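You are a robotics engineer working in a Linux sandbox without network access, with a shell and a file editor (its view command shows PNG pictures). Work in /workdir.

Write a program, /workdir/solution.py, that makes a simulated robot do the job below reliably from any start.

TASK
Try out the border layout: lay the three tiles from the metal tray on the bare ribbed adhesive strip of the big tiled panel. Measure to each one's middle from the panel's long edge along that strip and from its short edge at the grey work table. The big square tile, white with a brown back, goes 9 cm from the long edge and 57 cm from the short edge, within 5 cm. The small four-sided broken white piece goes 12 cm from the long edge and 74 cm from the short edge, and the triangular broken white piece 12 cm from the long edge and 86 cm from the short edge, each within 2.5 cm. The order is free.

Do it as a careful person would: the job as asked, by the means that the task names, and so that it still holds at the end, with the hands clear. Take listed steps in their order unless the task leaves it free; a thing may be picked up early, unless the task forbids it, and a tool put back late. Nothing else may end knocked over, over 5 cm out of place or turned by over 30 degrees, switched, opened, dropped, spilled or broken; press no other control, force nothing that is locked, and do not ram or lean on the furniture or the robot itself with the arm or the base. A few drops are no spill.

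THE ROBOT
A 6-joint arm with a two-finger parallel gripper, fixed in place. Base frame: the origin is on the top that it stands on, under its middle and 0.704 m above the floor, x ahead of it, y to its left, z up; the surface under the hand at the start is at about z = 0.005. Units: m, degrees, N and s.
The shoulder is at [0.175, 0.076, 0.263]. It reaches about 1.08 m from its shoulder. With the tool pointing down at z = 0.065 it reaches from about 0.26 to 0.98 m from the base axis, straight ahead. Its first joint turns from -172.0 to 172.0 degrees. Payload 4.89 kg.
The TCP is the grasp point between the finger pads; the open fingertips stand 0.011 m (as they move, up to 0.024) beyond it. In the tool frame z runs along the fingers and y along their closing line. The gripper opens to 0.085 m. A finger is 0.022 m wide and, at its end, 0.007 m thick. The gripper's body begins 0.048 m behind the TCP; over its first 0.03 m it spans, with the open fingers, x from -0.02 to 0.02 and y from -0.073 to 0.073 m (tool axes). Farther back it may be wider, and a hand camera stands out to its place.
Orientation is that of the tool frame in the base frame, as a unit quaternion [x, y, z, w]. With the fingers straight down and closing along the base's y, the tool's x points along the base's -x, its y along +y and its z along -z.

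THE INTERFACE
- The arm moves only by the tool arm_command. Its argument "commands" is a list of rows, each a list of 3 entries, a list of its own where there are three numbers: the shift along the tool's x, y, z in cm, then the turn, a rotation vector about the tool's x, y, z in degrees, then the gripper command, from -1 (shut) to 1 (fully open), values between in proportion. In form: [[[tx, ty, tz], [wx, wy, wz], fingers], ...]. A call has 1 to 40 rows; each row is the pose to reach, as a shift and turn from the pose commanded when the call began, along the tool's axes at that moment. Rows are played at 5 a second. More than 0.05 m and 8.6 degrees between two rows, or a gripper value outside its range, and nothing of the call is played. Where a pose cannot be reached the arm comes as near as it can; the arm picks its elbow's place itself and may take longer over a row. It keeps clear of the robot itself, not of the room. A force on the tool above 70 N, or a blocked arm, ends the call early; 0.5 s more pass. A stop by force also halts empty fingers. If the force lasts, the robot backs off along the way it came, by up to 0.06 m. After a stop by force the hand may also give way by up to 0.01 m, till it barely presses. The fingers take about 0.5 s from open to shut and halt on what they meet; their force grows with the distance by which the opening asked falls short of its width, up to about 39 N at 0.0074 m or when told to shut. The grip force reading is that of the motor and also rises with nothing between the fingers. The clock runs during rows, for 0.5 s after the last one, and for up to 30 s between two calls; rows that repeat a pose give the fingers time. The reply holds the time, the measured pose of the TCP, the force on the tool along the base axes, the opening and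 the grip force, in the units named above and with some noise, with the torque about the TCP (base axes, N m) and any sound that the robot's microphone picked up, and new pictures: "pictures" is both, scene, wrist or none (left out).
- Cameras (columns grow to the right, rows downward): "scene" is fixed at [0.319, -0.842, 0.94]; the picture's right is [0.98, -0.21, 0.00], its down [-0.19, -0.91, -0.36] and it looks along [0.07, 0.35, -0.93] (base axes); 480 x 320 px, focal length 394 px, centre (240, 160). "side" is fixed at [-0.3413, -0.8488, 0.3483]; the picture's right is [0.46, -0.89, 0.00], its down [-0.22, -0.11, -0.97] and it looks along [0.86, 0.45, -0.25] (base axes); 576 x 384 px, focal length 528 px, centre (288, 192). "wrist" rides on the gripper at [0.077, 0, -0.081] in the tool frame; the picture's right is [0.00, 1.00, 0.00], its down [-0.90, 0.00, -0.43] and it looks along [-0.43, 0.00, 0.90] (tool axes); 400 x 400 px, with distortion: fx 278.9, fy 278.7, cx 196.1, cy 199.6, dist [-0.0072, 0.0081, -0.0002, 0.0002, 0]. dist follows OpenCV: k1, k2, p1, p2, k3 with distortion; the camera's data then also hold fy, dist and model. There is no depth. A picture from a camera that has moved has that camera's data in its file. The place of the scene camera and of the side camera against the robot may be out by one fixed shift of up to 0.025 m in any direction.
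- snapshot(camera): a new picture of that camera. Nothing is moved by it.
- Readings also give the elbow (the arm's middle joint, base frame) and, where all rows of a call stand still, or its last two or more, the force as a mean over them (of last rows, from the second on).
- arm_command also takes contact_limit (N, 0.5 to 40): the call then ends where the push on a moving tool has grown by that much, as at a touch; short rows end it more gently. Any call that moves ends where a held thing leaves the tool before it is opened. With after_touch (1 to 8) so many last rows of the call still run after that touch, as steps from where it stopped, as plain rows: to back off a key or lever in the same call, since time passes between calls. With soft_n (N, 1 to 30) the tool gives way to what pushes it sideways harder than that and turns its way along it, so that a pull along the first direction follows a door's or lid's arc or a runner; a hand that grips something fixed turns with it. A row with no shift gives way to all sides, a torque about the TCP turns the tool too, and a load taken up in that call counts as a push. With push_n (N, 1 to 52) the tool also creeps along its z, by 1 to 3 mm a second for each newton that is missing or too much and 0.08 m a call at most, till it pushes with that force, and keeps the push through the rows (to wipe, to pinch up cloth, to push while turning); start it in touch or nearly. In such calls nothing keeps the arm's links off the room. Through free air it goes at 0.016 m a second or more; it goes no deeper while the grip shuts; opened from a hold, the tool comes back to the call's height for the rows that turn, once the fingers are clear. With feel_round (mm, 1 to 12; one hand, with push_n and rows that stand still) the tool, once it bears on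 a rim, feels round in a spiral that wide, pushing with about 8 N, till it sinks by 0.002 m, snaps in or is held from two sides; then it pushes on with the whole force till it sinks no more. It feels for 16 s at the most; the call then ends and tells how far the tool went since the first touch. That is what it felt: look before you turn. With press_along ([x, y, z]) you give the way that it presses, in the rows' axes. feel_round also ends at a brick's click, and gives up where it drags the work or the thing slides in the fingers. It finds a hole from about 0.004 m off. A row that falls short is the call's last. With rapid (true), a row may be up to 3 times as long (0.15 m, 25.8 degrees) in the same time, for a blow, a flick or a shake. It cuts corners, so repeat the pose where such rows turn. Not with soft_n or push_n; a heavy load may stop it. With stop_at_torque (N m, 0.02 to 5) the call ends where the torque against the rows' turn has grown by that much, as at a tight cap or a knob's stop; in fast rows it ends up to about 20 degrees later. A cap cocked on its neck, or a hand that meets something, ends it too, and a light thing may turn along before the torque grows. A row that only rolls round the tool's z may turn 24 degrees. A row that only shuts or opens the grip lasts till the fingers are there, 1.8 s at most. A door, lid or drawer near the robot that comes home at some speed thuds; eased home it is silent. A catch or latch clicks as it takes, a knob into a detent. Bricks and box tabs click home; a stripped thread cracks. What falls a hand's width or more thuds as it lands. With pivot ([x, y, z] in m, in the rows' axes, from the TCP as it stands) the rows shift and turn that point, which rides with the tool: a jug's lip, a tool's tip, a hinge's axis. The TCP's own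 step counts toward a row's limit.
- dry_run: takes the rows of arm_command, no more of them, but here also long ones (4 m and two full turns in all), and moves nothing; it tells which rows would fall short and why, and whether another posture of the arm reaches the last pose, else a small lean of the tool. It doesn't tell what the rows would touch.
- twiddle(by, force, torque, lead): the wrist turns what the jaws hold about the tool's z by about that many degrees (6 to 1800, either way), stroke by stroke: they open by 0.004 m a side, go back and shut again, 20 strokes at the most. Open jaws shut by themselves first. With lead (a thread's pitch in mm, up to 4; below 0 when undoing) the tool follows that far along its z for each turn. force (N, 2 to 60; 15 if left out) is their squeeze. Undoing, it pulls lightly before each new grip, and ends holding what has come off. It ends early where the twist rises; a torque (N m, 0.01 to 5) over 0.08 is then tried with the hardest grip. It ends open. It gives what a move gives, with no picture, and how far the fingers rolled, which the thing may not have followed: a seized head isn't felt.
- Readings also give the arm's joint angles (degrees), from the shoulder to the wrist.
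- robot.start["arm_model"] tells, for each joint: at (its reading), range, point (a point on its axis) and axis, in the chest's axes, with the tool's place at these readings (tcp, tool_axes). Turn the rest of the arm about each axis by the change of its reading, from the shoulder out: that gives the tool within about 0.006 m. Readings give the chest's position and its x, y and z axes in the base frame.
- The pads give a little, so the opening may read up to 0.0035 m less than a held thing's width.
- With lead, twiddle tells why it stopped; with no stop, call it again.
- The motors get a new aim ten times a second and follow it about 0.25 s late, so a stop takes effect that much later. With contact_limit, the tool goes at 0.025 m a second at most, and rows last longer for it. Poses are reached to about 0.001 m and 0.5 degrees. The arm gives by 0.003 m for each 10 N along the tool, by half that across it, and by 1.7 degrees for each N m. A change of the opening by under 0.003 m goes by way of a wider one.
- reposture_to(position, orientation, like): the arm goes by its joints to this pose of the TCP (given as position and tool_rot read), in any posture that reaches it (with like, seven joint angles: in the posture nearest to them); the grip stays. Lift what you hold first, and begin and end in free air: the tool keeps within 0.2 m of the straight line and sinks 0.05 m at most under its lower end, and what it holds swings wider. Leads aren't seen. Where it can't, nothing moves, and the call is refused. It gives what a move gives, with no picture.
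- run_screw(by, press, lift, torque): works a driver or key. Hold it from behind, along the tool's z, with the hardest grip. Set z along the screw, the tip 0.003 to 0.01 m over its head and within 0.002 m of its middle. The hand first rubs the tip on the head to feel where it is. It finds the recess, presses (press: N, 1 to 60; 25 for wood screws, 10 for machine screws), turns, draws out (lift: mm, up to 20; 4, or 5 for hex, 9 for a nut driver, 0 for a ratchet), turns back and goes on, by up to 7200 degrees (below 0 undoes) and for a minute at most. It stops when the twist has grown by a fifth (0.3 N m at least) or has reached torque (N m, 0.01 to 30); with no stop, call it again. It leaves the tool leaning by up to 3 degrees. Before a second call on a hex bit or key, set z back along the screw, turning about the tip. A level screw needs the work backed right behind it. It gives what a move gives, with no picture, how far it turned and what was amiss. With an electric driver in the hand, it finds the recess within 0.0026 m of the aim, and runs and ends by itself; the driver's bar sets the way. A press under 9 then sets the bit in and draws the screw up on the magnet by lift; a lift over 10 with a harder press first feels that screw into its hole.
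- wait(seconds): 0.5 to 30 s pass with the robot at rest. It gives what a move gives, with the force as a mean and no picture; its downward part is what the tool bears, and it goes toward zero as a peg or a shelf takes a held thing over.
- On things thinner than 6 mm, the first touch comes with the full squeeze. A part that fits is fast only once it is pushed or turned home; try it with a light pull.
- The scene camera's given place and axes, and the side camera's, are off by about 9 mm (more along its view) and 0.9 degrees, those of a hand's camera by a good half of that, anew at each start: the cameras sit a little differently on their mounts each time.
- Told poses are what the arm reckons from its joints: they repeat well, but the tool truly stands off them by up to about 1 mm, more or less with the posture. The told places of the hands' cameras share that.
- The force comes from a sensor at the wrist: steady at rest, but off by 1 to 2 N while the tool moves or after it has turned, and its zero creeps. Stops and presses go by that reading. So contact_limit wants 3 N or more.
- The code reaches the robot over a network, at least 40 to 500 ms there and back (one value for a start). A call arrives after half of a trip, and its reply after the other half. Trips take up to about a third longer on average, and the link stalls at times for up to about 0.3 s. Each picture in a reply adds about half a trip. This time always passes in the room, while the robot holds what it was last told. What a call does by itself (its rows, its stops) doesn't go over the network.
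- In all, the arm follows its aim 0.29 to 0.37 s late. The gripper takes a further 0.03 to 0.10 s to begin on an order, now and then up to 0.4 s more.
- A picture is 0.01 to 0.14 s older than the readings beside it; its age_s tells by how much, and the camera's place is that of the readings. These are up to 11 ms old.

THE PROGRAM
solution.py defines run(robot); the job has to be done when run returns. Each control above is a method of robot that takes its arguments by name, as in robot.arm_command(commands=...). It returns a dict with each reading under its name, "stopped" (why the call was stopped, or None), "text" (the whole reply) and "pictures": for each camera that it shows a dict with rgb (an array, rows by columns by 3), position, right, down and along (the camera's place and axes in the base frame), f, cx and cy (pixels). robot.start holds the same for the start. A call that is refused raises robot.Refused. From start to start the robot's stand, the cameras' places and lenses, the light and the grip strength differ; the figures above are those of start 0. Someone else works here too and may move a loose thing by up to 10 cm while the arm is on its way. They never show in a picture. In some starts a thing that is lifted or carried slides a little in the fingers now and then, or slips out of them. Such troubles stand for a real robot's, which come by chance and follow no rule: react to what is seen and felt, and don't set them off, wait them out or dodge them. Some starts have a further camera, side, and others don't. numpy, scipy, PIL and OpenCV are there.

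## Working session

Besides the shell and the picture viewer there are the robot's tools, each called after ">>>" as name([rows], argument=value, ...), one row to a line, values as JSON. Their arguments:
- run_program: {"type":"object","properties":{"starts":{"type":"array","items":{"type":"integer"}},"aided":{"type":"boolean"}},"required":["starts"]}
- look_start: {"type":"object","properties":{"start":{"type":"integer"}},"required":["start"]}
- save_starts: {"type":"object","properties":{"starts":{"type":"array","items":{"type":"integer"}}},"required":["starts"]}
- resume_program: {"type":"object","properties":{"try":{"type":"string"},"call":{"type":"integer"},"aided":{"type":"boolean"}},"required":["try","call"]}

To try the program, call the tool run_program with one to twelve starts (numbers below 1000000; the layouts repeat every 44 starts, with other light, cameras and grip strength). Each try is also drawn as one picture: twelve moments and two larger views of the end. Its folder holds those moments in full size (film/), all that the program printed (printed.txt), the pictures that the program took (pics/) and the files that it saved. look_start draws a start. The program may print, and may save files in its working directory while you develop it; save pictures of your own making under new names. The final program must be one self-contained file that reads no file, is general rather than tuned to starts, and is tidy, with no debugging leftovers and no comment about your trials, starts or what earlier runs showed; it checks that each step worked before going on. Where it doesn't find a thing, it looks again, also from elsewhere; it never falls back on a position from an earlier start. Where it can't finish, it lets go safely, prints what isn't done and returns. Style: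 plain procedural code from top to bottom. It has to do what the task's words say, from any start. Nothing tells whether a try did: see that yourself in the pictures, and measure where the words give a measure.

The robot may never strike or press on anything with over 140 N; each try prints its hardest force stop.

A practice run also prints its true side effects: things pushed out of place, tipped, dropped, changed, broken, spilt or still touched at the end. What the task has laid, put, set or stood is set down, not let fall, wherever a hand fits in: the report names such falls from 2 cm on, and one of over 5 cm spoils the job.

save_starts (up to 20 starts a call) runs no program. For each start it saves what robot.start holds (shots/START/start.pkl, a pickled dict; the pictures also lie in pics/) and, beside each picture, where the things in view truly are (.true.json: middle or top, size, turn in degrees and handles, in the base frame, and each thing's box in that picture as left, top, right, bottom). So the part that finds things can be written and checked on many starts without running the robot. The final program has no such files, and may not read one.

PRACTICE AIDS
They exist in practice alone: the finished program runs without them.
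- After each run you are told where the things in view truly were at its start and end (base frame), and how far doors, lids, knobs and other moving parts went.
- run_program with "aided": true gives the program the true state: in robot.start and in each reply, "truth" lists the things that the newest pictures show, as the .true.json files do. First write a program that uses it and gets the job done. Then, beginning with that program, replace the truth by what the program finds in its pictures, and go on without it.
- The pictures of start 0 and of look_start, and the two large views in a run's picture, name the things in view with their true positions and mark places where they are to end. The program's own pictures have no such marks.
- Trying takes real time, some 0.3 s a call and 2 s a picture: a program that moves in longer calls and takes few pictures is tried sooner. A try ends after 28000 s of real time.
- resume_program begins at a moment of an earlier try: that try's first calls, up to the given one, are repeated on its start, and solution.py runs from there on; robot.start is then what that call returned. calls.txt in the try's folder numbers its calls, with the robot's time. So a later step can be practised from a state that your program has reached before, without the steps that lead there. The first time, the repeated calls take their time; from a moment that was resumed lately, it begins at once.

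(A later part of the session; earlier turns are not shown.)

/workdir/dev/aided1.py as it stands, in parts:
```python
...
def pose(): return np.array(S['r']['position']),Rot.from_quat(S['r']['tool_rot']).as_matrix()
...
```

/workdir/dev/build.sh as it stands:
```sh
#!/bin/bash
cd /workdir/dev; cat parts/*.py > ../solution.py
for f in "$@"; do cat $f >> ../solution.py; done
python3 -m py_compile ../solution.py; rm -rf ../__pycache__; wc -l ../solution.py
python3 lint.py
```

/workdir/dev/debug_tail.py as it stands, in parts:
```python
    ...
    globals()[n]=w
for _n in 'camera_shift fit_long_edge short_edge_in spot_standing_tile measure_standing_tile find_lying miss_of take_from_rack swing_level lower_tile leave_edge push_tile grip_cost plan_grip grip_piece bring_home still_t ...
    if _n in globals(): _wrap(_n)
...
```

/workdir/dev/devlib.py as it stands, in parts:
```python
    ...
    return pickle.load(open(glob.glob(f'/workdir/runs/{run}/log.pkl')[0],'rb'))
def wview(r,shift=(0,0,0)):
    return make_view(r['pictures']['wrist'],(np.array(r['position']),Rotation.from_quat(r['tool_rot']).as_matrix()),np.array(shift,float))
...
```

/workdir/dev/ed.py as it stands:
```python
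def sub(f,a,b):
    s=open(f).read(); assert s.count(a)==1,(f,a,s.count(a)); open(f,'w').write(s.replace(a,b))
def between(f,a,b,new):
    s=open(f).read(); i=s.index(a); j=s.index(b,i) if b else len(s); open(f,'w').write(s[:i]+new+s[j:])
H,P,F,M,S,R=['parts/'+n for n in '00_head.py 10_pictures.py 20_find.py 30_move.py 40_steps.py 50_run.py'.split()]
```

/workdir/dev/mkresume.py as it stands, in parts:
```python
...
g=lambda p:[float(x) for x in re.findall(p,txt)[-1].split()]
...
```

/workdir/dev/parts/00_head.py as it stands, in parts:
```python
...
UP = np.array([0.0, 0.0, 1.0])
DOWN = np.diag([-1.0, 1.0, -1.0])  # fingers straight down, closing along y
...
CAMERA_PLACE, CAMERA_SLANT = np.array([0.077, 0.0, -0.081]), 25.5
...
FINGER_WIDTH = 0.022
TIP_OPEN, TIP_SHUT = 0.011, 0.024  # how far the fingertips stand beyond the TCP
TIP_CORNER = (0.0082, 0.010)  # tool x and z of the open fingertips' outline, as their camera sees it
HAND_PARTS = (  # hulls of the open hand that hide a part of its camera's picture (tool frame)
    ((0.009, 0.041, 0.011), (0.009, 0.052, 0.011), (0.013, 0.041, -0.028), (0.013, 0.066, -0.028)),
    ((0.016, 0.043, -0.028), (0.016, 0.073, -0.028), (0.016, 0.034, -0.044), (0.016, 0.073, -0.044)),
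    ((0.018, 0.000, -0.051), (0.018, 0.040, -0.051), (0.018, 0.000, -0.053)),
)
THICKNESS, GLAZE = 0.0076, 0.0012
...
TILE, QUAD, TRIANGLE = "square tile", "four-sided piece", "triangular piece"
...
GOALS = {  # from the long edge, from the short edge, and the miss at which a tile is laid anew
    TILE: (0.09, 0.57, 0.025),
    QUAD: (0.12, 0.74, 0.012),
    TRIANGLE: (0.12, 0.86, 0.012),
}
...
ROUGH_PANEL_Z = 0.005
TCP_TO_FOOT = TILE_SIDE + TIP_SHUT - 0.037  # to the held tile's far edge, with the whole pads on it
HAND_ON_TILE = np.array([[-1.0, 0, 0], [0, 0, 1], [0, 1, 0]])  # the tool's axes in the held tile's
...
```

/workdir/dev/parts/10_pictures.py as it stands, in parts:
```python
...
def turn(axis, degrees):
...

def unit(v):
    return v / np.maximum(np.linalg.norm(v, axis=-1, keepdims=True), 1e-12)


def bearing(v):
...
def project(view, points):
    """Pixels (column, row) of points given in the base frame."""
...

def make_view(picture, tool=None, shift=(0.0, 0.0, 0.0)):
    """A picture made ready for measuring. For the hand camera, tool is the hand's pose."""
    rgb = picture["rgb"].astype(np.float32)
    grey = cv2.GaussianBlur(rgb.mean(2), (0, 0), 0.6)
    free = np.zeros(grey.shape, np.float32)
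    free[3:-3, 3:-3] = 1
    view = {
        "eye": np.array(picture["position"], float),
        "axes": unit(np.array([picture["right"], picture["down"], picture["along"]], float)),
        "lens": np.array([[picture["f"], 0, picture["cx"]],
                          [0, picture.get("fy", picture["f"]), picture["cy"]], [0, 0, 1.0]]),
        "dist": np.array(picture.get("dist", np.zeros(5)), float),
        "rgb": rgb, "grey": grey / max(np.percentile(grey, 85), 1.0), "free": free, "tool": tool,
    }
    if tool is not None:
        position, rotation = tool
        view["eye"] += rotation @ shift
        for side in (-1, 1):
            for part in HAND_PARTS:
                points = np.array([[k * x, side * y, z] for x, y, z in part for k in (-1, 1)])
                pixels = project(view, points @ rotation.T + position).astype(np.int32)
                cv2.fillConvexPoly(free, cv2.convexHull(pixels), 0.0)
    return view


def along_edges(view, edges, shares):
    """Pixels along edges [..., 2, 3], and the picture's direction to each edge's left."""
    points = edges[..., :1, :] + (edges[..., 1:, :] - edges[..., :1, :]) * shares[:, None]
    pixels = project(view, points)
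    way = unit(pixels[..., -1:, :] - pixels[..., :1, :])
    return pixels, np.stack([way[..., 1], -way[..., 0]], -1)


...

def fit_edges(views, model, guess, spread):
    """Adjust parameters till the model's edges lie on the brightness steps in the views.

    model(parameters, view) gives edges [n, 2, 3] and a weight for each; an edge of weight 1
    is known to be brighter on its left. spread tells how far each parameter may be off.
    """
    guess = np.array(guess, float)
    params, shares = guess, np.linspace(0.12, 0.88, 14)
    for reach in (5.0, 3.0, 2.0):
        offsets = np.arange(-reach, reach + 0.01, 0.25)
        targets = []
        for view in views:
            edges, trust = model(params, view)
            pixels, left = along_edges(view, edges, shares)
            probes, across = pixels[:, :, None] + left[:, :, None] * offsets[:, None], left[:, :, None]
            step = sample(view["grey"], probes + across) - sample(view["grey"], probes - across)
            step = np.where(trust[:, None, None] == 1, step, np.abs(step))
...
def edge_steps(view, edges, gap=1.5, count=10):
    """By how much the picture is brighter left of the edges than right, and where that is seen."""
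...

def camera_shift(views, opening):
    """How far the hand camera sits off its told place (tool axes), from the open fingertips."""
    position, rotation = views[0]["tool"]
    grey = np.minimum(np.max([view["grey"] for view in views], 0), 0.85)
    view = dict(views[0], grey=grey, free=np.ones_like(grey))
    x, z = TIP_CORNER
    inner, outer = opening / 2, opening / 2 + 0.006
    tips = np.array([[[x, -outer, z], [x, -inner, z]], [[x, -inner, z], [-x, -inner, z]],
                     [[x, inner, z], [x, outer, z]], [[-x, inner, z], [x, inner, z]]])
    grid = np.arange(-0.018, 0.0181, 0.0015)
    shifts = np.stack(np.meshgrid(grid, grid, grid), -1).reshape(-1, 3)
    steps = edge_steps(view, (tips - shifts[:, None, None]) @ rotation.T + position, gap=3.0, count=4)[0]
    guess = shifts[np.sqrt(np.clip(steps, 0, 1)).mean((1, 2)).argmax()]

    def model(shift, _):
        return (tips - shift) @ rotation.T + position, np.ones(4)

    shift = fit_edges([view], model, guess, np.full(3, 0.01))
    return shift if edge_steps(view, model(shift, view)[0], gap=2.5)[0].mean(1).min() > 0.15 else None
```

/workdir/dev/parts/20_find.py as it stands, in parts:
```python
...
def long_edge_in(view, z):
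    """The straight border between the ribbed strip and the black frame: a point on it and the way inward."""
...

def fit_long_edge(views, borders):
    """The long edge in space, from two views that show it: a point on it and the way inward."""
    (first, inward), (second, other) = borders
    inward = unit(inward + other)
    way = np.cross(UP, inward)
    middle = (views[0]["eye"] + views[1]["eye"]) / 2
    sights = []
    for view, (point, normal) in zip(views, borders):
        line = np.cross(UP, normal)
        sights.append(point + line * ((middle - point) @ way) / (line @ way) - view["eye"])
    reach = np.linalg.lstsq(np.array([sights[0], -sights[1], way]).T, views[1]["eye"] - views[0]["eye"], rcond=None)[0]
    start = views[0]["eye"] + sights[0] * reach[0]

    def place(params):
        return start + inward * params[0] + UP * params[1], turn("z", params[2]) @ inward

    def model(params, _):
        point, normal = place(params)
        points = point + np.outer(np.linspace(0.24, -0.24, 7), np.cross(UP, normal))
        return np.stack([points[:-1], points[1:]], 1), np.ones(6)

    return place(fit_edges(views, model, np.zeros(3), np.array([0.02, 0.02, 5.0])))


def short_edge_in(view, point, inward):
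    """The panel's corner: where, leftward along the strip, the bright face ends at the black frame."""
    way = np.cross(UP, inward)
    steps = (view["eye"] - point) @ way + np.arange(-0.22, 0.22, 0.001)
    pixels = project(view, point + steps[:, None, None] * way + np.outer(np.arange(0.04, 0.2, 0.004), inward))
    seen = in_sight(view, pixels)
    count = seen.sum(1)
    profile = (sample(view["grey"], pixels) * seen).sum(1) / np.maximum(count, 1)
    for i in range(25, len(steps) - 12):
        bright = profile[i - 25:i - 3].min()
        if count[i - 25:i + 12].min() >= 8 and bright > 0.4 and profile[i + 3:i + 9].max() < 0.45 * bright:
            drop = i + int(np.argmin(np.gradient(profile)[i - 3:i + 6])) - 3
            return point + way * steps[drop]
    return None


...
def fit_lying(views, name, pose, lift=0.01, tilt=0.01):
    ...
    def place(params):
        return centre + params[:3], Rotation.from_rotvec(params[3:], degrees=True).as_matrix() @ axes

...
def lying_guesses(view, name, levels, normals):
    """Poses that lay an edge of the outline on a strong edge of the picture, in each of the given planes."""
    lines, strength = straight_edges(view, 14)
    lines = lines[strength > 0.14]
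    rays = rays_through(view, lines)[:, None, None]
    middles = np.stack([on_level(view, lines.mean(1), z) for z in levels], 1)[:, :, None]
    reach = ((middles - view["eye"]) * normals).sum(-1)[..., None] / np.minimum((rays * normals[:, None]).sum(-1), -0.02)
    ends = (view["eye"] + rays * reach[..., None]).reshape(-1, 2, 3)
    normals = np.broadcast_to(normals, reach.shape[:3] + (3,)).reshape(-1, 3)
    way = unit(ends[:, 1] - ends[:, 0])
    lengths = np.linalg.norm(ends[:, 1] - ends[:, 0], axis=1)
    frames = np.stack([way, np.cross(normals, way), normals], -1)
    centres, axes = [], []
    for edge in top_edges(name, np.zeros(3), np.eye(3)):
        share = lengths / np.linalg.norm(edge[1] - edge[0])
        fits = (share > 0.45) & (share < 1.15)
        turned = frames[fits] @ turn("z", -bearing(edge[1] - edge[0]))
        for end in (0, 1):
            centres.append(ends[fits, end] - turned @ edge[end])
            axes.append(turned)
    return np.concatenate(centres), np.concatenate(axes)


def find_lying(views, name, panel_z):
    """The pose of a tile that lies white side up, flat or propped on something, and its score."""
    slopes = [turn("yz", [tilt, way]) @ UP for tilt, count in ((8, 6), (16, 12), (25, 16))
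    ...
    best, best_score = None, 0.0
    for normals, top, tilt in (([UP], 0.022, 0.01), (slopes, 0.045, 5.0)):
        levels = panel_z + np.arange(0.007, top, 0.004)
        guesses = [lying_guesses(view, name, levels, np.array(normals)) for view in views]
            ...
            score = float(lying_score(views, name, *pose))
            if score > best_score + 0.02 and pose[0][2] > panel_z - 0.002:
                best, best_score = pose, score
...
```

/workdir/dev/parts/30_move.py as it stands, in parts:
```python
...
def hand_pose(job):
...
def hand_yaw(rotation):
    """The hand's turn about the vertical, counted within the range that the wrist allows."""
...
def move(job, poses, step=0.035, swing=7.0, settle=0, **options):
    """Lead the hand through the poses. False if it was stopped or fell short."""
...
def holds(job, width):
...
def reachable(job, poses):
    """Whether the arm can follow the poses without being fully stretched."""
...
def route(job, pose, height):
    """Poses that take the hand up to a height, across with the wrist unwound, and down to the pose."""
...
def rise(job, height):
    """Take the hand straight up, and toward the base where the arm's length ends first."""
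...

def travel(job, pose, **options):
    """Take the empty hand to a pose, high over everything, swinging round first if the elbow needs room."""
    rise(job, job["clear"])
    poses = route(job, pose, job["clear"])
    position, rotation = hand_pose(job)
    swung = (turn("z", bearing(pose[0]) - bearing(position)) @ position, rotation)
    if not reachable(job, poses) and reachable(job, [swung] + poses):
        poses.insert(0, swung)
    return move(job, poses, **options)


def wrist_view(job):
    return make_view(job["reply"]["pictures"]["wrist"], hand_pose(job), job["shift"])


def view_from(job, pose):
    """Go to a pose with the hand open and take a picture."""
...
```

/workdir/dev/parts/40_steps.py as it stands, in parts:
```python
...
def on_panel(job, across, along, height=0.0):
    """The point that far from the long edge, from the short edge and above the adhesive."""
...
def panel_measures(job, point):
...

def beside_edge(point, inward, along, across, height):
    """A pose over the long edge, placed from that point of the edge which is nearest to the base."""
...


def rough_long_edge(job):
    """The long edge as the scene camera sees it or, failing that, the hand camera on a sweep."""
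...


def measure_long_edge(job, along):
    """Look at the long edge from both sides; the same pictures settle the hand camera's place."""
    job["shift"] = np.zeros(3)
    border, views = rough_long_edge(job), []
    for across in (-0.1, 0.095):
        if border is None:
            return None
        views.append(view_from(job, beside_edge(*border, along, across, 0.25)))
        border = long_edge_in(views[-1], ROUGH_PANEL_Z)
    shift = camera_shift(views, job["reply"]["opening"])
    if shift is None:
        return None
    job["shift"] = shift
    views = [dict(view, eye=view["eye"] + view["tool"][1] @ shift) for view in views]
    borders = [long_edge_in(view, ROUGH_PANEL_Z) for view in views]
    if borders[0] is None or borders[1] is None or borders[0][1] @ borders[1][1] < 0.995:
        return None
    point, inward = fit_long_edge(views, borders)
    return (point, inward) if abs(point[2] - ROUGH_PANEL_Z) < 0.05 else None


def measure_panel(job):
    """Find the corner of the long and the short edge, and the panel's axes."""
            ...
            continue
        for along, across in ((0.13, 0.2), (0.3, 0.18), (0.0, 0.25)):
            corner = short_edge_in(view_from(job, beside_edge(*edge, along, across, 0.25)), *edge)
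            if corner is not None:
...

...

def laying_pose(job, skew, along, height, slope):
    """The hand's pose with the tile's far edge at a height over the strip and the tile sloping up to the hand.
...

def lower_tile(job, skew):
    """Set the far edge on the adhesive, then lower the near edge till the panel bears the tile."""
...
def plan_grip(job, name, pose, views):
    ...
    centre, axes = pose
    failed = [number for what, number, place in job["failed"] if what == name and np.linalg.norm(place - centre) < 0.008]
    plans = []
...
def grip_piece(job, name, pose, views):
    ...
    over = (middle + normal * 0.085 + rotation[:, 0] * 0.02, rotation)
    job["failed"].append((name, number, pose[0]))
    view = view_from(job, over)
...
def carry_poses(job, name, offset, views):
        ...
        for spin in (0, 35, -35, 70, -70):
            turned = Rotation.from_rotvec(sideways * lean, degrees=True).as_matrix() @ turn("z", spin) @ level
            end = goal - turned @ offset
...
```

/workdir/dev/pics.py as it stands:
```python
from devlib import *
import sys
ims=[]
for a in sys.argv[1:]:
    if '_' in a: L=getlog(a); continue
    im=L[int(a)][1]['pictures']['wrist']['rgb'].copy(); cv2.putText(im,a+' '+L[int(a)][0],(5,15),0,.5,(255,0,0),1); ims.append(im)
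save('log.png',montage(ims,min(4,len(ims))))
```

```bash
cd /workdir/dev; grep -A4 "> take_from_rack" ../runs/013_start112/dbg.txt | cut -c1-200;  grep "find_lying sq" ../runs/013_start107/dbg.txt ../runs/013_start112/dbg.txt | cut -c20-200; grep -m3 -B2 "find_lying sq" ../runs/013_start110/dbg.txt | grep -o "pic.*\|find.*"; grep -A1 "push_tile" ../runs/013_start106/dbg.txt | cut -c1-270| head -8; python3 pics.py 013_start110 6 7 013_start107 6 7
```

```text
  > take_from_rack 0.0000 0.2s
swing_level<lay_square_tile 35.2 [0.285, -0.7267, 0.2726] F [-0.2, 0.7, -5.6] T [-0.11, 0.0, 0.0] open 0.0074 22.5 [-83, 38, 0, 64, 103, 89, -83]   
swing_level<lay_square_tile 38.4 [0.283, -0.673, 0.2502] F [2.5, 2.6, -1.8] T [-0.42, 0.35, 0.01] open 0.0 18.1 [-83, 32, 0, 78, 110, 90, -22] stopped in row 12: the held thing left the tool; t  
  > swing_level False 0.0s
rise<view_from 39.5 [0.2828, -0.6733, 0.2554] F [2.7, 2.4, -2.3] T [-0.39, 0.38, 0.0] open 0.0 18.1 [-83, 32, 0, 77, 110, 90, -22]   
7/dbg.txt:  > find_lying square tile (([ 0.1779 -0.6072  0.0056],R[x-91.6 z0.7]),0.7032) 3.8s
7/dbg.txt:  > find_lying square tile (([ 0.1783 -0.6065  0.0055],R[x88.7 z0.0]),0.5840) 7.2s
7/dbg.txt:  > find_lying square tile (([ 0.1805 -0.6073  0.009 ],R[x88.8 z0.0]),0.9350) 0.3s
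7/dbg.txt:  > find_lying square tile (([ 0.2158 -0.6066  0.0053],R[x88.9 z5.2]),0.7667) 3.7s
7/dbg.txt:  > find_lying square tile (([ 0.2129 -0.6065  0.0053],R[x89.0 z0.5]),0.7417) 7.2s
7/dbg.txt:  > find_lying square tile (([ 0.2127 -0.607   0.0057],R[x88.9 z0.4]),0.7600) 13.6s
7/dbg.txt:  > find_lying square tile (([ 0.2126 -0.6083  0.0043],R[x-90.9 z0.0]),0.9350) 0.2s
2/dbg.txt:  > find_lying square tile (([ 0.1958 -0.7434  0.0089],R[x-148.5 z0.0]),0.8613) 0.2s
2/dbg.txt:  > find_lying square tile (([ 0.1952 -0.7425  0.0087],R[x-58.4 z0.0]),0.9350) 0.2s
2/dbg.txt:  > find_lying square tile (([ 0.1957 -0.5605  0.0084],R[x-147.2 z0.0]),0.9350) 0.2s
pic6
pic7
find_lying square tile (None,0.0000) 3.5s
pic8
pic9
find_lying square tile (([ 0.1737 -0.5593  0.0023],R[x90.5 z0.0]),0.9228) 0.3s
pic10
pic11
find_lying square tile (None,0.0000) 3.6s
   dry reachable<push_tile would fall short: row 1, 2, 3, 4, 5, 6, 7, 8, 9, 10, 11, 12 (row 1: the arm would meet the robot's body; short by 0.02 m and 7.0 degrees; another post
   dry reachable<push_tile would fall short: row 1, 2, 3, 4, 5, 6, 7, 8, 9, 10, 11, 12, 13, 14, 15 (row 1: the arm would meet the robot's body; short by 0.015 m and 0.0 degrees;
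push_tile<align_square_tile 80.2 [0.1551, -0.4176, 0.2255] F [-0.2, 2.5, 5.7] T [-0.02, 0.21, -0.15] open 0.0851 0.0 [-107, -10, 0, 141, 144, 71, -54]  [('out of reach, approached ', "row 1 (row 1: the arm would meet the robot's body; short by 0.019 m and 7.0 degrees)")
  > push_tile False 0.0s
   dry reachable<look_for_lying would fall short: row 1, 2, 3, 4, 5, 6, 7, 8, 9 (row 1: the arm would meet the robot's body; short by 0.019 m and 10.0 degrees; another posture of the
--
push_tile<align_square_tile 91.9 [0.1149, -0.5143, 0.0401] F [0.1, 3.4, 5.7] T [-0.46, 0.04, 0.01] open 0.0851 0.0 [-99, 31, 0, 122, 152, 90, -99]   
push_tile<align_square_tile 94.6 [0.115, -0.5142, 0.0135] F [-0.3, 0.1, 0.4] T [-0.02, -0.04, 0.0] open 0.0851 0.1 [-99, 34, 0, 122, 156, 90, -99]   
```

View /workdir/dev/log.png

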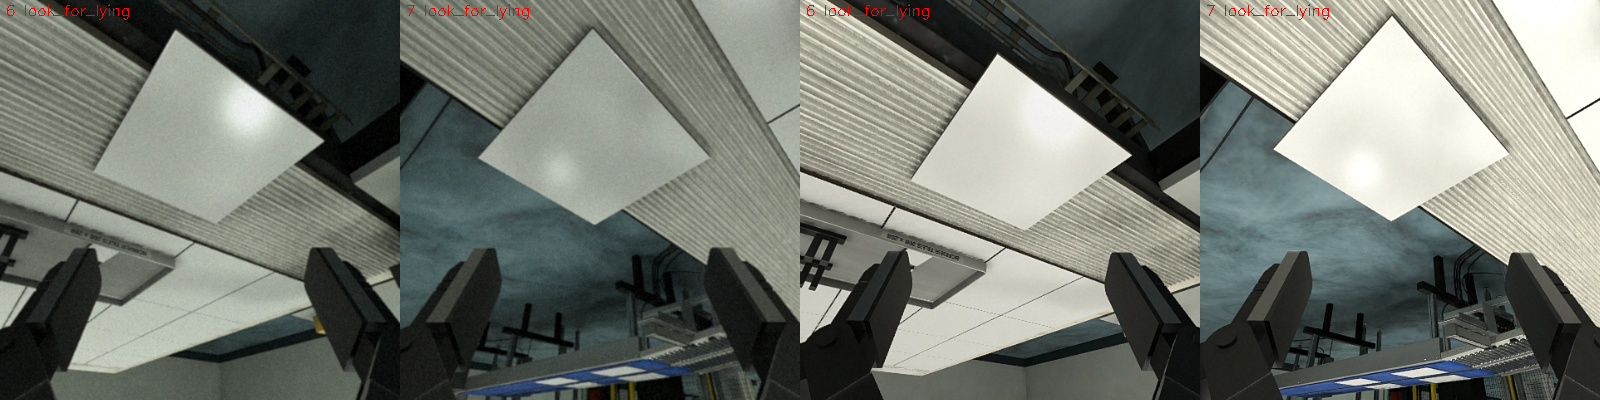

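```bash
cd /workdir/dev; python3 - <<'E'
from ed import *
between(P,'def make_view','def along_edges','''def remounted(view, mount):
    """The hand camera's view, shifted and turned (tool axes) from the told place to the true one."""
    rotation = view["tool"][1]
    axes = view["axes"] @ turn_about(rotation @ mount[3:]).T
    return dict(view, eye=view["eye"] + rotation @ mount[:3], axes=axes)


def make_view(picture, tool=None, mount=None):
    """A picture made ready for measuring. For the hand camera, tool is the hand's pose."""
    rgb = picture["rgb"].astype(np.float32)
    grey = cv2.GaussianBlur(rgb.mean(2), (0, 0), 0.6)
    free = np.zeros(grey.shape, np.float32)
    free[3:-3, 3:-3] = 1
    view = {
        "eye": np.array(picture["position"], float),
        "axes": unit(np.array([picture["right"], picture["down"], picture["along"]], float)),
        "lens": np.array([[picture["f"], 0, picture["cx"]],
                          [0, picture.get("fy", picture["f"]), picture["cy"]], [0, 0, 1.0]]),
        "dist": np.array(picture.get("dist", np.zeros(5)), float),
        "rgb": rgb, "grey": grey / max(np.percentile(grey, 85), 1.0), "free": free, "tool": tool,
    }
    if tool is not None:
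        position, rotation = tool
        view = remounted(view, mount)
        for side, part in itertools.product((-1, 1), HAND_PARTS):
            points = np.array([[k * x, side * y, z] for x, y, z in part for k in (-1, 1)])
            pixels = project(view, points @ rotation.T + position).astype(np.int32)
            cv2.fillConvexPoly(free, cv2.convexHull(pixels), 0.0)
    return view


''')
between(P,'def camera_shift',None,'''def as_told(points, view, mount):
    """The points that the camera at its told place would see as the true camera sees these."""
    true = remounted(view, mount)
    return (points - true["eye"]) @ true["axes"].T @ view["axes"] + view["eye"]


def fingertips_in(views, opening):
    """A view with only the open fingers dark, their tips' edges, and the camera's rough mount error."""
    position, rotation = views[0]["tool"]
    grey = np.minimum(np.max([view["grey"] for view in views], 0), 0.85)
    view = dict(views[0], grey=grey, free=np.ones_like(grey))
    x, z = TIP_CORNER
    inner, outer = opening / 2, opening / 2 + 0.006
    tips = np.array([[[x, -outer, z], [x, -inner, z]], [[x, -inner, z], [-x, -inner, z]],
                     [[x, inner, z], [x, outer, z]], [[-x, inner, z], [x, inner, z]]])
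    shifts = np.array(list(itertools.product(np.arange(-0.018, 0.0181, 0.0015), repeat=3)))
    steps = edge_steps(view, (tips - shifts[:, None, None]) @ rotation.T + position, gap=3.0, count=4)[0]
    shift = shifts[np.sqrt(np.clip(steps, 0, 1)).mean((1, 2)).argmax()]
    return view, tips @ rotation.T + position, np.r_[shift, np.zeros(3)]

''')
sub(H,'def unit(v):','''def turn_about(vector):
    return Rotation.from_rotvec(vector, degrees=True).as_matrix()


def unit(v):''')
sub(F,'Rotation.from_rotvec(params[3:], degrees=True).as_matrix() @ axes','turn_about(params[3:]) @ axes')
sub(S,'Rotation.from_rotvec(sideways * lean, degrees=True).as_matrix()','turn_about(sideways * lean)')
between(F,'def fit_long_edge','def short_edge_in','''def fit_long_edge(views, borders, opening):
    """The long edge in space and the hand camera's mount error, fitted to the edge and the fingertips.

    The first two views see the edge from different places, the others with the hand turned.
    """
    fingers, tips, mount = fingertips_in(views, opening)
    inward = unit(borders[0][1] + borders[1][1])
    way = np.cross(UP, inward)
    sights = []
    for view, (point, normal) in zip(views, borders):
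        line = np.cross(UP, normal)
        sights.append(point + line * ((view["eye"] - point) @ way) / (line @ way) - view["eye"])
    reach = np.linalg.solve(np.array([sights[0], -sights[1], way]).T, views[1]["eye"] - views[0]["eye"])
    start = remounted(views[0], mount)["eye"] + sights[0] * reach[0]

    def place(params):
        return start + inward * params[0] + UP * params[1], turn("z", params[2]) @ inward

    def model(params, view):
        point, normal = place(params)
        points = point + np.outer(np.linspace(0.24, -0.24, 7), np.cross(UP, normal))
        edges = tips if view is fingers else np.stack([points[:-1], points[1:]], 1)
        return as_told(edges, view, params[3:]), np.ones(len(edges))

    spread = np.array([0.02, 0.02, 5.0, 0.01, 0.01, 0.01, 1.0, 1.0, 1.0])
    params = fit_edges([fingers] + views, model, np.r_[np.zeros(3), mount], spread, reaches=(14, 6, 3, 2))
    for view in [fingers] + views:
        step, seen = edge_steps(view, model(params, view)[0], gap=2.5)
        if seen.sum() < 10 or np.percentile(step[seen], 30) < 0.1:
            return None
    return place(params), params[3:]


''')
sub(P,'def fit_edges(views, model, guess, spread):','def fit_edges(views, model, guess, spread, reaches=(5, 3, 2)):')
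sub(P,'for reach in (5.0, 3.0, 2.0):','for reach in reaches:')
between(S,'def beside_edge','def rough_long_edge','''def over_edge(edge, along, across, yaw=0.0):
    """The hand's pose with its camera over the long edge, placed from the edge's point nearest to the base."""
    point, inward = edge
    way = np.cross(UP, inward)
    eye = point - way * (point @ way + along) + inward * across + UP * 0.335
    rotation = turn("z", bearing(inward) + yaw) @ DOWN
    return eye - rotation @ CAMERA_PLACE, rotation


''')
between(S,'def measure_long_edge','def measure_panel','''def measure_long_edge(job, along):
    """Look at the long edge from beside and from above; the same pictures settle the hand camera's mount."""
    job["mount"] = np.zeros(6)
    borders, views = [rough_long_edge(job)], []
    for across in (-0.17, 0.02):
        if borders[-1] is None:
            return None
        views.append(view_from(job, over_edge(borders[-1], along, across)))
        borders.append(long_edge_in(views[-1], ROUGH_PANEL_Z))
    if borders[-1] is None or (views[1]["eye"] - views[0]["eye"]) @ borders[-1][1] < 0.1:
        return None
    views += [view_from(job, over_edge(borders[-1], along, 0.02, yaw)) for yaw in (-90, -170)]
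    fit = fit_long_edge(views, borders[1:], job["reply"]["opening"])
    if fit is None:
        return None
    edge, job["mount"] = fit
    return edge


''')
sub(S,'((0.13, 0.2), (0.3, 0.18), (0.0, 0.25))','((0.13, 0.12), (0.3, 0.1), (0.0, 0.17))')
sub(S,'beside_edge(*edge, along, across, 0.25)','over_edge(edge, along, across)')
sub(M,'job["shift"]','job["mount"]')
between(M,'def travel','def wrist_view','''def travel(job, pose, **options):
    """Take the empty hand to a pose, high over everything, swinging aside first if the elbow needs room."""
    rise(job, job["clear"])
    direct = route(job, pose, job["clear"])
    position, rotation = hand_pose(job)
    swings = (turn("z", angle) for angle in (bearing(pose[0]) - bearing(position), 20, -20))
    ways = [direct] + [[(swing @ position, rotation)] + direct for swing in swings]
    return move(job, next((way for way in ways if reachable(job, way)), direct), **options)


''')
sub(F,"np.arange(0.007, top, 0.004)","np.arange(0.004, top, 0.004)")
sub(F,"pose[0][2] > panel_z - 0.002","pose[0][2] > panel_z - 0.006")
sub(F,'''    reach = ((middles - view["eye"]) * normals).sum(-1)[..., None] / np.minimum((rays * normals[:, None]).sum(-1), -0.02)
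''','''    descent = np.minimum((rays * normals[:, None]).sum(-1), -0.02)
    reach = ((middles - view["eye"]) * normals).sum(-1)[..., None] / descent
''')
sub(S,'''    failed = [number for what, number, place in job["failed"] if what == name and np.linalg.norm(place - centre) < 0.008]''','''    failed = [number for number, place in job["failed"] if np.linalg.norm(place - centre) < 0.008]''')
sub(S,'job["failed"].append((name, number, pose[0]))','job["failed"].append((number, pose[0]))')
between(S,'def laying_pose','def lower_tile','''def laying_pose(job, skew, along, height, slope, yaw=0.0):
    """The hand's pose with the tile's far edge at a height over the strip and the tile sloping up to the hand.

    With no slope and no yaw the fingertips are just outside the panel's long edge, so they are free to open.
    """
    axes = job["frame"] @ turn("z", yaw) @ turn("y", slope) @ turn("z", -90)
    spare = 0.005 + FINGER_WIDTH / 2 * abs(np.sin(np.radians(skew)))
    foot = on_panel(job, TCP_TO_FOOT - TIP_SHUT - spare, along, THICKNESS / 2 + height)
    return foot - axes[:, 1] * TCP_TO_FOOT, axes @ HAND_ON_TILE @ turn("y", skew)


def swing_level(job, skew):
    """Carry the hanging tile over the strip and swing it nearly level, where the elbow has room for that."""
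    position, rotation = hand_pose(job)
    _, along, height = panel_measures(job, position)
    over_strip = (on_panel(job, 0.16, along, height), rotation)
    yaw = hand_yaw(rotation) - hand_yaw(laying_pose(job, skew, along, 0.0, 90)[1])
    stages = ((0.055, 70, 0.9), (0.035, 55, 0.55), (0.025, 40, 0.25), (0.02, 25, 0.05), (0.018, 10, 0.0))
    for along in GOALS[TILE][1] + np.arange(0.08, 0.33, 0.04):
        poses = [laying_pose(job, skew, along, above, slope, yaw * share) for above, slope, share in stages]
        nearer = [(position + job["frame"][:, 1] * 0.02, rotation) for position, rotation in poses]
        if reachable(job, [over_strip] + nearer) and reachable(job, [over_strip] + poses):
            job["swing_along"] = along
            return move(job, [over_strip] + poses, step=0.025, swing=6) and holds(job, THICKNESS)
    return False


''')
sub('debug_tail.py','camera_shift ','')
sub('mkresume.py',"shift=g(r'camera_shift \\[(.*?)\\]')","shift=g(r'fit_long_edge .*\\),\\[(.*?)\\]')")
sub('mkresume.py',"fit_long_edge \\(\\[.*?\\]","fit_long_edge \\(\\(\\[.*?\\]")
sub('mkresume.py','"shift"','"mount"')
sub('devlib.py','shift=(0,0,0)','shift=(0,)*6')
sub('summ.py','camera_shift','fit_long_edge')
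open('devlib.py','a').write('''
def mount_of(run):
    import re
    return np.array([float(x) for x in re.findall(r'fit_long_edge .*\\),\\[(.*?)\\]',open(f'/workdir/runs/{run}/dbg.txt').read())[-1].split()])
''')
E
./build.sh debug_tail.py
```

```text
1177 ../solution.py
UNDEFINED turn_about remounted
UNDEFINED camera_shift measure_long_edge
unused fingertips_in
unused as_told
long 465     reach = ((middles - view["eye"]) * normals).su
long 952     failed = [number for what, number, place in joTraceback (most recent call last):
  File "<stdin>", line 55, in <module>
  File "/workdir/dev/ed.py", line 2, in sub
    s=open(f).read(); assert s.count(a)==1,(f,a,s.count(a)); open(f,'w').write(s.replace(a,b))
                             ^^^^^^^^^^^^^
AssertionError: ('parts/00_head.py', 'def unit(v):', 0)
```

>>> run_program(starts=[110,107,106,108])

```text
start 110: the program crashed; ended at 3 s after 3 calls; force stops 0; side effects: none; picture: runs/014_start110/film.png
truly, at the start (base frame, m): square white tile middle [0.53, -0.725, 0.124], turned -99.0 degrees; third border spot on the panel top [0.236, -0.556, 0.005], turned -180.0 degrees; broken tile piece middle [0.537, -0.595, 0.02], turned 180.0 degrees; tiled panel middle [0.973, -1.222, -0.007], turned -180.0 degrees; broken tile piece middle [0.445, -0.583, 0.02], turned 180.0 degrees; white tile middle [0.491, -0.556, 0.008], turned -180.0 degrees; tile behind the corner tile middle [0.491, -0.354, 0.008], turned -180.0 degrees
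truly, at the end (base frame, m): square white tile middle [0.53, -0.725, 0.124], turned -99.0 degrees; third border spot on the panel top [0.236, -0.556, 0.005], turned -180.0 degrees; broken tile piece middle [0.537, -0.595, 0.02], turned 180.0 degrees; tiled panel middle [0.973, -1.222, -0.007], turned -180.0 degrees; broken tile piece middle [0.445, -0.583, 0.02], turned 180.0 degrees
Traceback (most recent call last):
  File "solution.py", line 1175, in run
    try: _run(_Proxy(robot))
         ~~~~^^^^^^^^^^^^^^^
  File "solution.py", line 1125, in run
    lay_border(job, laid)
    ~~~~~~~~~~^^^^^^^^^^^
  File "solution.py", line 1104, in lay_border
    if not measure_panel(job):
           ~~~~~~~~~~~~~^^^^^
  File "solution.py", line 692, in measure_panel
    edge = measure_long_edge(job, along)
  File "solution.py", line 675, in measure_long_edge
    views.append(view_from(job, beside_edge(*border, along, across, 0.25)))
                 ~~~~~~~~~^^^^^^^^^^^^^^^^^^^^^^^^^^^^^^^^^^^^^^^^^^^^^^^^
  File "solution.py", line 629, in view_from
    return wrist_view(job)
  File "solution.py", line 620, in wrist_view
    return make_view(job["reply"]["pictures"]["wrist"], hand_pose(job), job["shift"])
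  File "solution.py", line 133, in make_view
    view = remounted(view, mount)
  File "solution.py", line 113, in remounted
    axes = view["axes"] @ turn_about(rotation @ mount[3:]).T
                          ^^^^^^^^^^
NameError: name 'turn_about' is not defined

start 107: the program crashed; ended at 3 s after 3 calls; force stops 0; side effects: none; picture: runs/014_start107/film.png
truly, at the start (base frame, m): square white tile middle [0.53, -0.775, 0.124], turned -99.0 degrees; third border spot on the panel top [0.236, -0.606, 0.005], turned 180.0 degrees; broken tile piece middle [0.537, -0.645, 0.02], turned 180.0 degrees; tiled panel middle [0.972, -1.272, -0.007], turned 180.0 degrees; broken tile piece middle [0.445, -0.633, 0.02], turned 180.0 degrees
truly, at the end (base frame, m): square white tile middle [0.53, -0.775, 0.124], turned -99.0 degrees; third border spot on the panel top [0.236, -0.606, 0.005], turned 180.0 degrees; broken tile piece middle [0.537, -0.645, 0.02], turned 180.0 degrees; tiled panel middle [0.972, -1.272, -0.007], turned 180.0 degrees; broken tile piece middle [0.445, -0.633, 0.02], turned 180.0 degrees
Traceback (most recent call last):
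  File "solution.py", line 1175, in run
    try: _run(_Proxy(robot))
         ~~~~^^^^^^^^^^^^^^^
  File "solution.py", line 1125, in run
    lay_border(job, laid)
    ~~~~~~~~~~^^^^^^^^^^^
  File "solution.py", line 1104, in lay_border
    if not measure_panel(job):
           ~~~~~~~~~~~~~^^^^^
  File "solution.py", line 692, in measure_panel
    edge = measure_long_edge(job, along)
  File "solution.py", line 675, in measure_long_edge
    views.append(view_from(job, beside_edge(*border, along, across, 0.25)))
                 ~~~~~~~~~^^^^^^^^^^^^^^^^^^^^^^^^^^^^^^^^^^^^^^^^^^^^^^^^
  File "solution.py", line 629, in view_from
    return wrist_view(job)
  File "solution.py", line 620, in wrist_view
    return make_view(job["reply"]["pictures"]["wrist"], hand_pose(job), job["shift"])
  File "solution.py", line 133, in make_view
    view = remounted(view, mount)
  File "solution.py", line 113, in remounted
    axes = view["axes"] @ turn_about(rotation @ mount[3:]).T
                          ^^^^^^^^^^
NameError: name 'turn_about' is not defined

start 106: the program crashed; ended at 2 s after 3 calls; force stops 0; side effects: none; picture: runs/014_start106/film.png
truly, at the start (base frame, m): square white tile middle [0.58, -0.675, 0.124], turned -99.0 degrees; third border spot on the panel top [0.286, -0.506, 0.005], turned -180.0 degrees; broken tile piece middle [0.587, -0.545, 0.02], turned 180.0 degrees; tiled panel middle [1.023, -1.172, -0.007], turned -180.0 degrees; broken tile piece middle [0.495, -0.533, 0.02], turned 180.0 degrees
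truly, at the end (base frame, m): square white tile middle [0.58, -0.675, 0.124], turned -99.0 degrees; third border spot on the panel top [0.286, -0.506, 0.005], turned -180.0 degrees; broken tile piece middle [0.587, -0.545, 0.02], turned 180.0 degrees; tiled panel middle [1.023, -1.172, -0.007], turned -180.0 degrees; broken tile piece middle [0.495, -0.533, 0.02], turned 180.0 degrees
Traceback (most recent call last):
  File "solution.py", line 1175, in run
    try: _run(_Proxy(robot))
         ~~~~^^^^^^^^^^^^^^^
  File "solution.py", line 1125, in run
    lay_border(job, laid)
    ~~~~~~~~~~^^^^^^^^^^^
  File "solution.py", line 1104, in lay_border
    if not measure_panel(job):
           ~~~~~~~~~~~~~^^^^^
  File "solution.py", line 692, in measure_panel
    edge = measure_long_edge(job, along)
  File "solution.py", line 675, in measure_long_edge
    views.append(view_from(job, beside_edge(*border, along, across, 0.25)))
                 ~~~~~~~~~^^^^^^^^^^^^^^^^^^^^^^^^^^^^^^^^^^^^^^^^^^^^^^^^
  File "solution.py", line 629, in view_from
    return wrist_view(job)
  File "solution.py", line 620, in wrist_view
    return make_view(job["reply"]["pictures"]["wrist"], hand_pose(job), job["shift"])
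  File "solution.py", line 133, in make_view
    view = remounted(view, mount)
  File "solution.py", line 113, in remounted
    axes = view["axes"] @ turn_about(rotation @ mount[3:]).T
                          ^^^^^^^^^^
NameError: name 'turn_about' is not defined

start 108: the program crashed; ended at 3 s after 3 calls; force stops 0; side effects: none; picture: runs/014_start108/film.png
truly, at the start (base frame, m): square white tile middle [0.53, -0.725, 0.124], turned -99.0 degrees; third border spot on the panel top [0.236, -0.556, 0.005], turned -180.0 degrees; broken tile piece middle [0.537, -0.595, 0.02], turned 180.0 degrees; tiled panel middle [0.973, -1.222, -0.007], turned -180.0 degrees; broken tile piece middle [0.445, -0.583, 0.02], turned 180.0 degrees
truly, at the end (base frame, m): square white tile middle [0.53, -0.725, 0.124], turned -99.0 degrees; third border spot on the panel top [0.236, -0.556, 0.005], turned -180.0 degrees; broken tile piece middle [0.537, -0.595, 0.02], turned 180.0 degrees; tiled panel middle [0.973, -1.222, -0.007], turned -180.0 degrees; broken tile piece middle [0.445, -0.583, 0.02], turned 180.0 degrees
Traceback (most recent call last):
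  File "solution.py", line 1175, in run
    try: _run(_Proxy(robot))
         ~~~~^^^^^^^^^^^^^^^
  File "solution.py", line 1125, in run
    lay_border(job, laid)
    ~~~~~~~~~~^^^^^^^^^^^
  File "solution.py", line 1104, in lay_border
    if not measure_panel(job):
           ~~~~~~~~~~~~~^^^^^
  File "solution.py", line 692, in measure_panel
    edge = measure_long_edge(job, along)
  File "solution.py", line 675, in measure_long_edge
    views.append(view_from(job, beside_edge(*border, along, across, 0.25)))
                 ~~~~~~~~~^^^^^^^^^^^^^^^^^^^^^^^^^^^^^^^^^^^^^^^^^^^^^^^^
  File "solution.py", line 629, in view_from
    return wrist_view(job)
  File "solution.py", line 620, in wrist_view
    return make_view(job["reply"]["pictures"]["wrist"], hand_pose(job), job["shift"])
  File "solution.py", line 133, in make_view
    view = remounted(view, mount)
  File "solution.py", line 113, in remounted
    axes = view["axes"] @ turn_about(rotation @ mount[3:]).T
                          ^^^^^^^^^^
NameError: name 'turn_about' is not defined
```

```bash
cd /workdir/dev; python3 summ.py 014; grep -h "fit_long_edge\|short_edge_in\|measure_standing\|find_lying\|^swing" ../runs/014*/dbg.txt | cut -c1-150
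```

```text
014_start106 CRASH
014_start107 CRASH
014_start108 CRASH
014_start110 CRASH
```

```bash
cd /workdir/dev; python3 - <<'E'
from ed import *
sub(P,'def unit(v):','''def turn_about(vector):
    return Rotation.from_rotvec(vector, degrees=True).as_matrix()


def unit(v):''')
sub(F,'Rotation.from_rotvec(params[3:], degrees=True).as_matrix() @ axes','turn_about(params[3:]) @ axes')
sub(S,'Rotation.from_rotvec(sideways * lean, degrees=True).as_matrix()','turn_about(sideways * lean)')
between(F,'def fit_long_edge','def short_edge_in','''def fit_long_edge(views, borders, opening):
    """The long edge in space and the hand camera's mount error, fitted to the edge and the fingertips.

    The first two views see the edge from different places, the others with the hand turned.
    """
    fingers, tips, mount = fingertips_in(views, opening)
    inward = unit(borders[0][1] + borders[1][1])
    way = np.cross(UP, inward)
    sights = []
    for view, (point, normal) in zip(views, borders):
        line = np.cross(UP, normal)
        sights.append(point + line * ((view["eye"] - point) @ way) / (line @ way) - view["eye"])
    reach = np.linalg.solve(np.array([sights[0], -sights[1], way]).T, views[1]["eye"] - views[0]["eye"])
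    start = remounted(views[0], mount)["eye"] + sights[0] * reach[0]

    def place(params):
        return start + inward * params[0] + UP * params[1], turn("z", params[2]) @ inward

    def model(params, view):
        point, normal = place(params)
        points = point + np.outer(np.linspace(0.24, -0.24, 7), np.cross(UP, normal))
        edges = tips if view is fingers else np.stack([points[:-1], points[1:]], 1)
        return as_told(edges, view, params[3:]), np.ones(len(edges))

    spread = np.array([0.02, 0.02, 5.0, 0.01, 0.01, 0.01, 1.0, 1.0, 1.0])
    params = fit_edges([fingers] + views, model, np.r_[np.zeros(3), mount], spread, reaches=(14, 6, 3, 2))
    for view in [fingers] + views:
        step, seen = edge_steps(view, model(params, view)[0], gap=2.5)
        if seen.sum() < 10 or np.percentile(step[seen], 30) < 0.1:
            return None
    return place(params), params[3:]


''')
sub(P,'def fit_edges(views, model, guess, spread):','def fit_edges(views, model, guess, spread, reaches=(5, 3, 2)):')
sub(P,'for reach in (5.0, 3.0, 2.0):','for reach in reaches:')
between(S,'def beside_edge','def rough_long_edge','''def over_edge(edge, along, across, yaw=0.0):
    """The hand's pose with its camera over the long edge, placed from the edge's point nearest to the base."""
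    point, inward = edge
    way = np.cross(UP, inward)
    eye = point - way * (point @ way + along) + inward * across + UP * 0.335
    rotation = turn("z", bearing(inward) + yaw) @ DOWN
    return eye - rotation @ CAMERA_PLACE, rotation


''')
between(S,'def measure_long_edge','def measure_panel','''def measure_long_edge(job, along):
    """Look at the long edge from beside and from above; the same pictures settle the hand camera's mount."""
    job["mount"] = np.zeros(6)
    borders, views = [rough_long_edge(job)], []
    for across in (-0.17, 0.02):
        if borders[-1] is None:
            return None
        views.append(view_from(job, over_edge(borders[-1], along, across)))
        borders.append(long_edge_in(views[-1], ROUGH_PANEL_Z))
    if borders[-1] is None or (views[1]["eye"] - views[0]["eye"]) @ borders[-1][1] < 0.1:
        return None
    views += [view_from(job, over_edge(borders[-1], along, 0.02, yaw)) for yaw in (-90, -170)]
    fit = fit_long_edge(views, borders[1:], job["reply"]["opening"])
    if fit is None:
        return None
    edge, job["mount"] = fit
    return edge


''')
sub(S,'((0.13, 0.2), (0.3, 0.18), (0.0, 0.25))','((0.13, 0.12), (0.3, 0.1), (0.0, 0.17))')
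sub(S,'beside_edge(*edge, along, across, 0.25)','over_edge(edge, along, across)')
sub(M,'job["shift"]','job["mount"]')
between(M,'def travel','def wrist_view','''def travel(job, pose, **options):
    """Take the empty hand to a pose, high over everything, swinging aside first if the elbow needs room."""
    rise(job, job["clear"])
    direct = route(job, pose, job["clear"])
    position, rotation = hand_pose(job)
    swings = (turn("z", angle) for angle in (bearing(pose[0]) - bearing(position), 20, -20))
    ways = [direct] + [[(swing @ position, rotation)] + direct for swing in swings]
    return move(job, next((way for way in ways if reachable(job, way)), direct), **options)


''')
sub(F,"np.arange(0.007, top, 0.004)","np.arange(0.004, top, 0.004)")
sub(F,"pose[0][2] > panel_z - 0.002","pose[0][2] > panel_z - 0.006")
sub(F,'''    reach = ((middles - view["eye"]) * normals).sum(-1)[..., None] / np.minimum((rays * normals[:, None]).sum(-1), -0.02)
''','''    descent = np.minimum((rays * normals[:, None]).sum(-1), -0.02)
    reach = ((middles - view["eye"]) * normals).sum(-1)[..., None] / descent
''')
sub(S,'''    failed = [number for what, number, place in job["failed"] if what == name and np.linalg.norm(place - centre) < 0.008]''','''    failed = [number for number, place in job["failed"] if np.linalg.norm(place - centre) < 0.008]''')
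sub(S,'job["failed"].append((name, number, pose[0]))','job["failed"].append((number, pose[0]))')
between(S,'def laying_pose','def lower_tile','''def laying_pose(job, skew, along, height, slope, yaw=0.0):
    """The hand's pose with the tile's far edge at a height over the strip and the tile sloping up to the hand.

    With no slope and no yaw the fingertips are just outside the panel's long edge, so they are free to open.
    """
    axes = job["frame"] @ turn("z", yaw) @ turn("y", slope) @ turn("z", -90)
    spare = 0.005 + FINGER_WIDTH / 2 * abs(np.sin(np.radians(skew)))
    foot = on_panel(job, TCP_TO_FOOT - TIP_SHUT - spare, along, THICKNESS / 2 + height)
    return foot - axes[:, 1] * TCP_TO_FOOT, axes @ HAND_ON_TILE @ turn("y", skew)


def swing_level(job, skew):
    """Carry the hanging tile over the strip and swing it nearly level, where the elbow has room for that."""
    position, rotation = hand_pose(job)
    _, along, height = panel_measures(job, position)
    over_strip = (on_panel(job, 0.16, along, height), rotation)
    yaw = hand_yaw(rotation) - hand_yaw(laying_pose(job, skew, along, 0.0, 90)[1])
    stages = ((0.055, 70, 0.9), (0.035, 55, 0.55), (0.025, 40, 0.25), (0.02, 25, 0.05), (0.018, 10, 0.0))
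    for along in GOALS[TILE][1] + np.arange(0.08, 0.33, 0.04):
        poses = [laying_pose(job, skew, along, above, slope, yaw * share) for above, slope, share in stages]
        nearer = [(position + job["frame"][:, 1] * 0.02, rotation) for position, rotation in poses]
        if reachable(job, [over_strip] + nearer) and reachable(job, [over_strip] + poses):
            job["swing_along"] = along
            return move(job, [over_strip] + poses, step=0.025, swing=6) and holds(job, THICKNESS)
    return False


''')
sub('debug_tail.py','camera_shift ','')
sub('mkresume.py',"shift=g(r'camera_shift \\[(.*?)\\]')","shift=g(r'fit_long_edge .*\\),\\[(.*?)\\]')")
sub('mkresume.py',"fit_long_edge \\(\\[.*?\\]","fit_long_edge \\(\\(\\[.*?\\]")
sub('mkresume.py','"shift"','"mount"')
sub('devlib.py','shift=(0,0,0)','shift=(0,)*6')
sub('summ.py','camera_shift','fit_long_edge')
open('devlib.py','a').write('''
def mount_of(run):
    import re
    return np.array([float(x) for x in re.findall(r'fit_long_edge .*\\),\\[(.*?)\\]',open(f'/workdir/runs/{run}/dbg.txt').read())[-1].split()])
''')
E
./build.sh debug_tail.py
```

```text
1191 ../solution.py
```

>>> run_program(starts=[110,107,106,108])

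```text
start 110: the program ran to its end; ended at 225 s after 105 calls; force stops 0; side effects: none; picture: runs/015_start110/film.png
truly, at the start (base frame, m): square white tile middle [0.53, -0.725, 0.124], turned -99.0 degrees; third border spot on the panel top [0.236, -0.556, 0.005], turned -180.0 degrees; broken tile piece middle [0.537, -0.595, 0.02], turned 180.0 degrees; tiled panel middle [0.973, -1.222, -0.007], turned -180.0 degrees; broken tile piece middle [0.445, -0.583, 0.02], turned 180.0 degrees; white tile middle [0.491, -0.556, 0.008], turned -180.0 degrees; tile behind the corner tile middle [0.491, -0.354, 0.008], turned -180.0 degrees
truly, at the end (base frame, m): square white tile middle [0.214, -0.562, 0.008], turned 180.0 degrees; third border spot on the panel top [0.236, -0.556, 0.005], turned -180.0 degrees; broken tile piece middle [0.245, -0.854, 0.008], turned -180.0 degrees; tiled panel middle [0.973, -1.222, -0.007], turned -180.0 degrees; broken tile piece middle [0.244, -0.733, 0.008], turned 179.0 degrees; white tile middle [0.491, -0.556, 0.008], turned -180.0 degrees; white tile middle [0.491, -0.759, 0.008], turned 180.0 degrees

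start 107: the program ran to its end; ended at 308 s after 151 calls; force stops 0; side effects: none; picture: runs/015_start107/film.png
truly, at the start (base frame, m): square white tile middle [0.53, -0.775, 0.124], turned -99.0 degrees; third border spot on the panel top [0.236, -0.606, 0.005], turned 180.0 degrees; broken tile piece middle [0.537, -0.645, 0.02], turned 180.0 degrees; tiled panel middle [0.972, -1.272, -0.007], turned 180.0 degrees; broken tile piece middle [0.445, -0.633, 0.02], turned 180.0 degrees
truly, at the end (base frame, m): square white tile middle [0.214, -0.612, 0.008], turned -180.0 degrees; third border spot on the panel top [0.236, -0.606, 0.005], turned 180.0 degrees; broken tile piece middle [0.247, -0.902, 0.008], turned -178.0 degrees; tiled panel middle [0.972, -1.272, -0.007], turned 180.0 degrees; broken tile piece middle [0.246, -0.783, 0.008], turned 180.0 degrees; white tile middle [0.491, -0.607, 0.008], turned 180.0 degrees; white tile middle [0.491, -0.809, 0.008], turned 180.0 degrees

start 106: the program ran to its end; ended at 215 s after 104 calls; force stops 0; side effects: none; picture: runs/015_start106/film.png
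truly, at the start (base frame, m): square white tile middle [0.58, -0.675, 0.124], turned -99.0 degrees; third border spot on the panel top [0.286, -0.506, 0.005], turned -180.0 degrees; broken tile piece middle [0.587, -0.545, 0.02], turned 180.0 degrees; tiled panel middle [1.023, -1.172, -0.007], turned -180.0 degrees; broken tile piece middle [0.495, -0.533, 0.02], turned 180.0 degrees
truly, at the end (base frame, m): square white tile middle [0.263, -0.515, 0.008], turned 180.0 degrees; third border spot on the panel top [0.286, -0.506, 0.005], turned -180.0 degrees; broken tile piece middle [0.294, -0.803, 0.008], turned 180.0 degrees; tiled panel middle [1.023, -1.172, -0.007], turned -180.0 degrees; broken tile piece middle [0.295, -0.684, 0.008], turned 179.0 degrees; white tile middle [0.541, -0.506, 0.008], turned -180.0 degrees; white tile middle [0.541, -0.709, 0.008], turned 180.0 degrees

start 108: the program ran to its end; ended at 277 s after 138 calls; force stops 0; side effects: none; picture: runs/015_start108/film.png
truly, at the start (base frame, m): square white tile middle [0.53, -0.725, 0.124], turned -99.0 degrees; third border spot on the panel top [0.236, -0.556, 0.005], turned -180.0 degrees; broken tile piece middle [0.537, -0.595, 0.02], turned 180.0 degrees; tiled panel middle [0.973, -1.222, -0.007], turned -180.0 degrees; broken tile piece middle [0.445, -0.583, 0.02], turned 180.0 degrees
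truly, at the end (base frame, m): square white tile middle [0.213, -0.562, 0.008], turned -180.0 degrees; third border spot on the panel top [0.236, -0.556, 0.005], turned -180.0 degrees; broken tile piece middle [0.244, -0.853, 0.008], turned -180.0 degrees; tiled panel middle [0.973, -1.222, -0.007], turned -180.0 degrees; broken tile piece middle [0.245, -0.733, 0.008], turned 178.0 degrees; white tile middle [0.491, -0.556, 0.008], turned -180.0 degrees; white tile middle [0.491, -0.759, 0.008], turned 180.0 degrees
```

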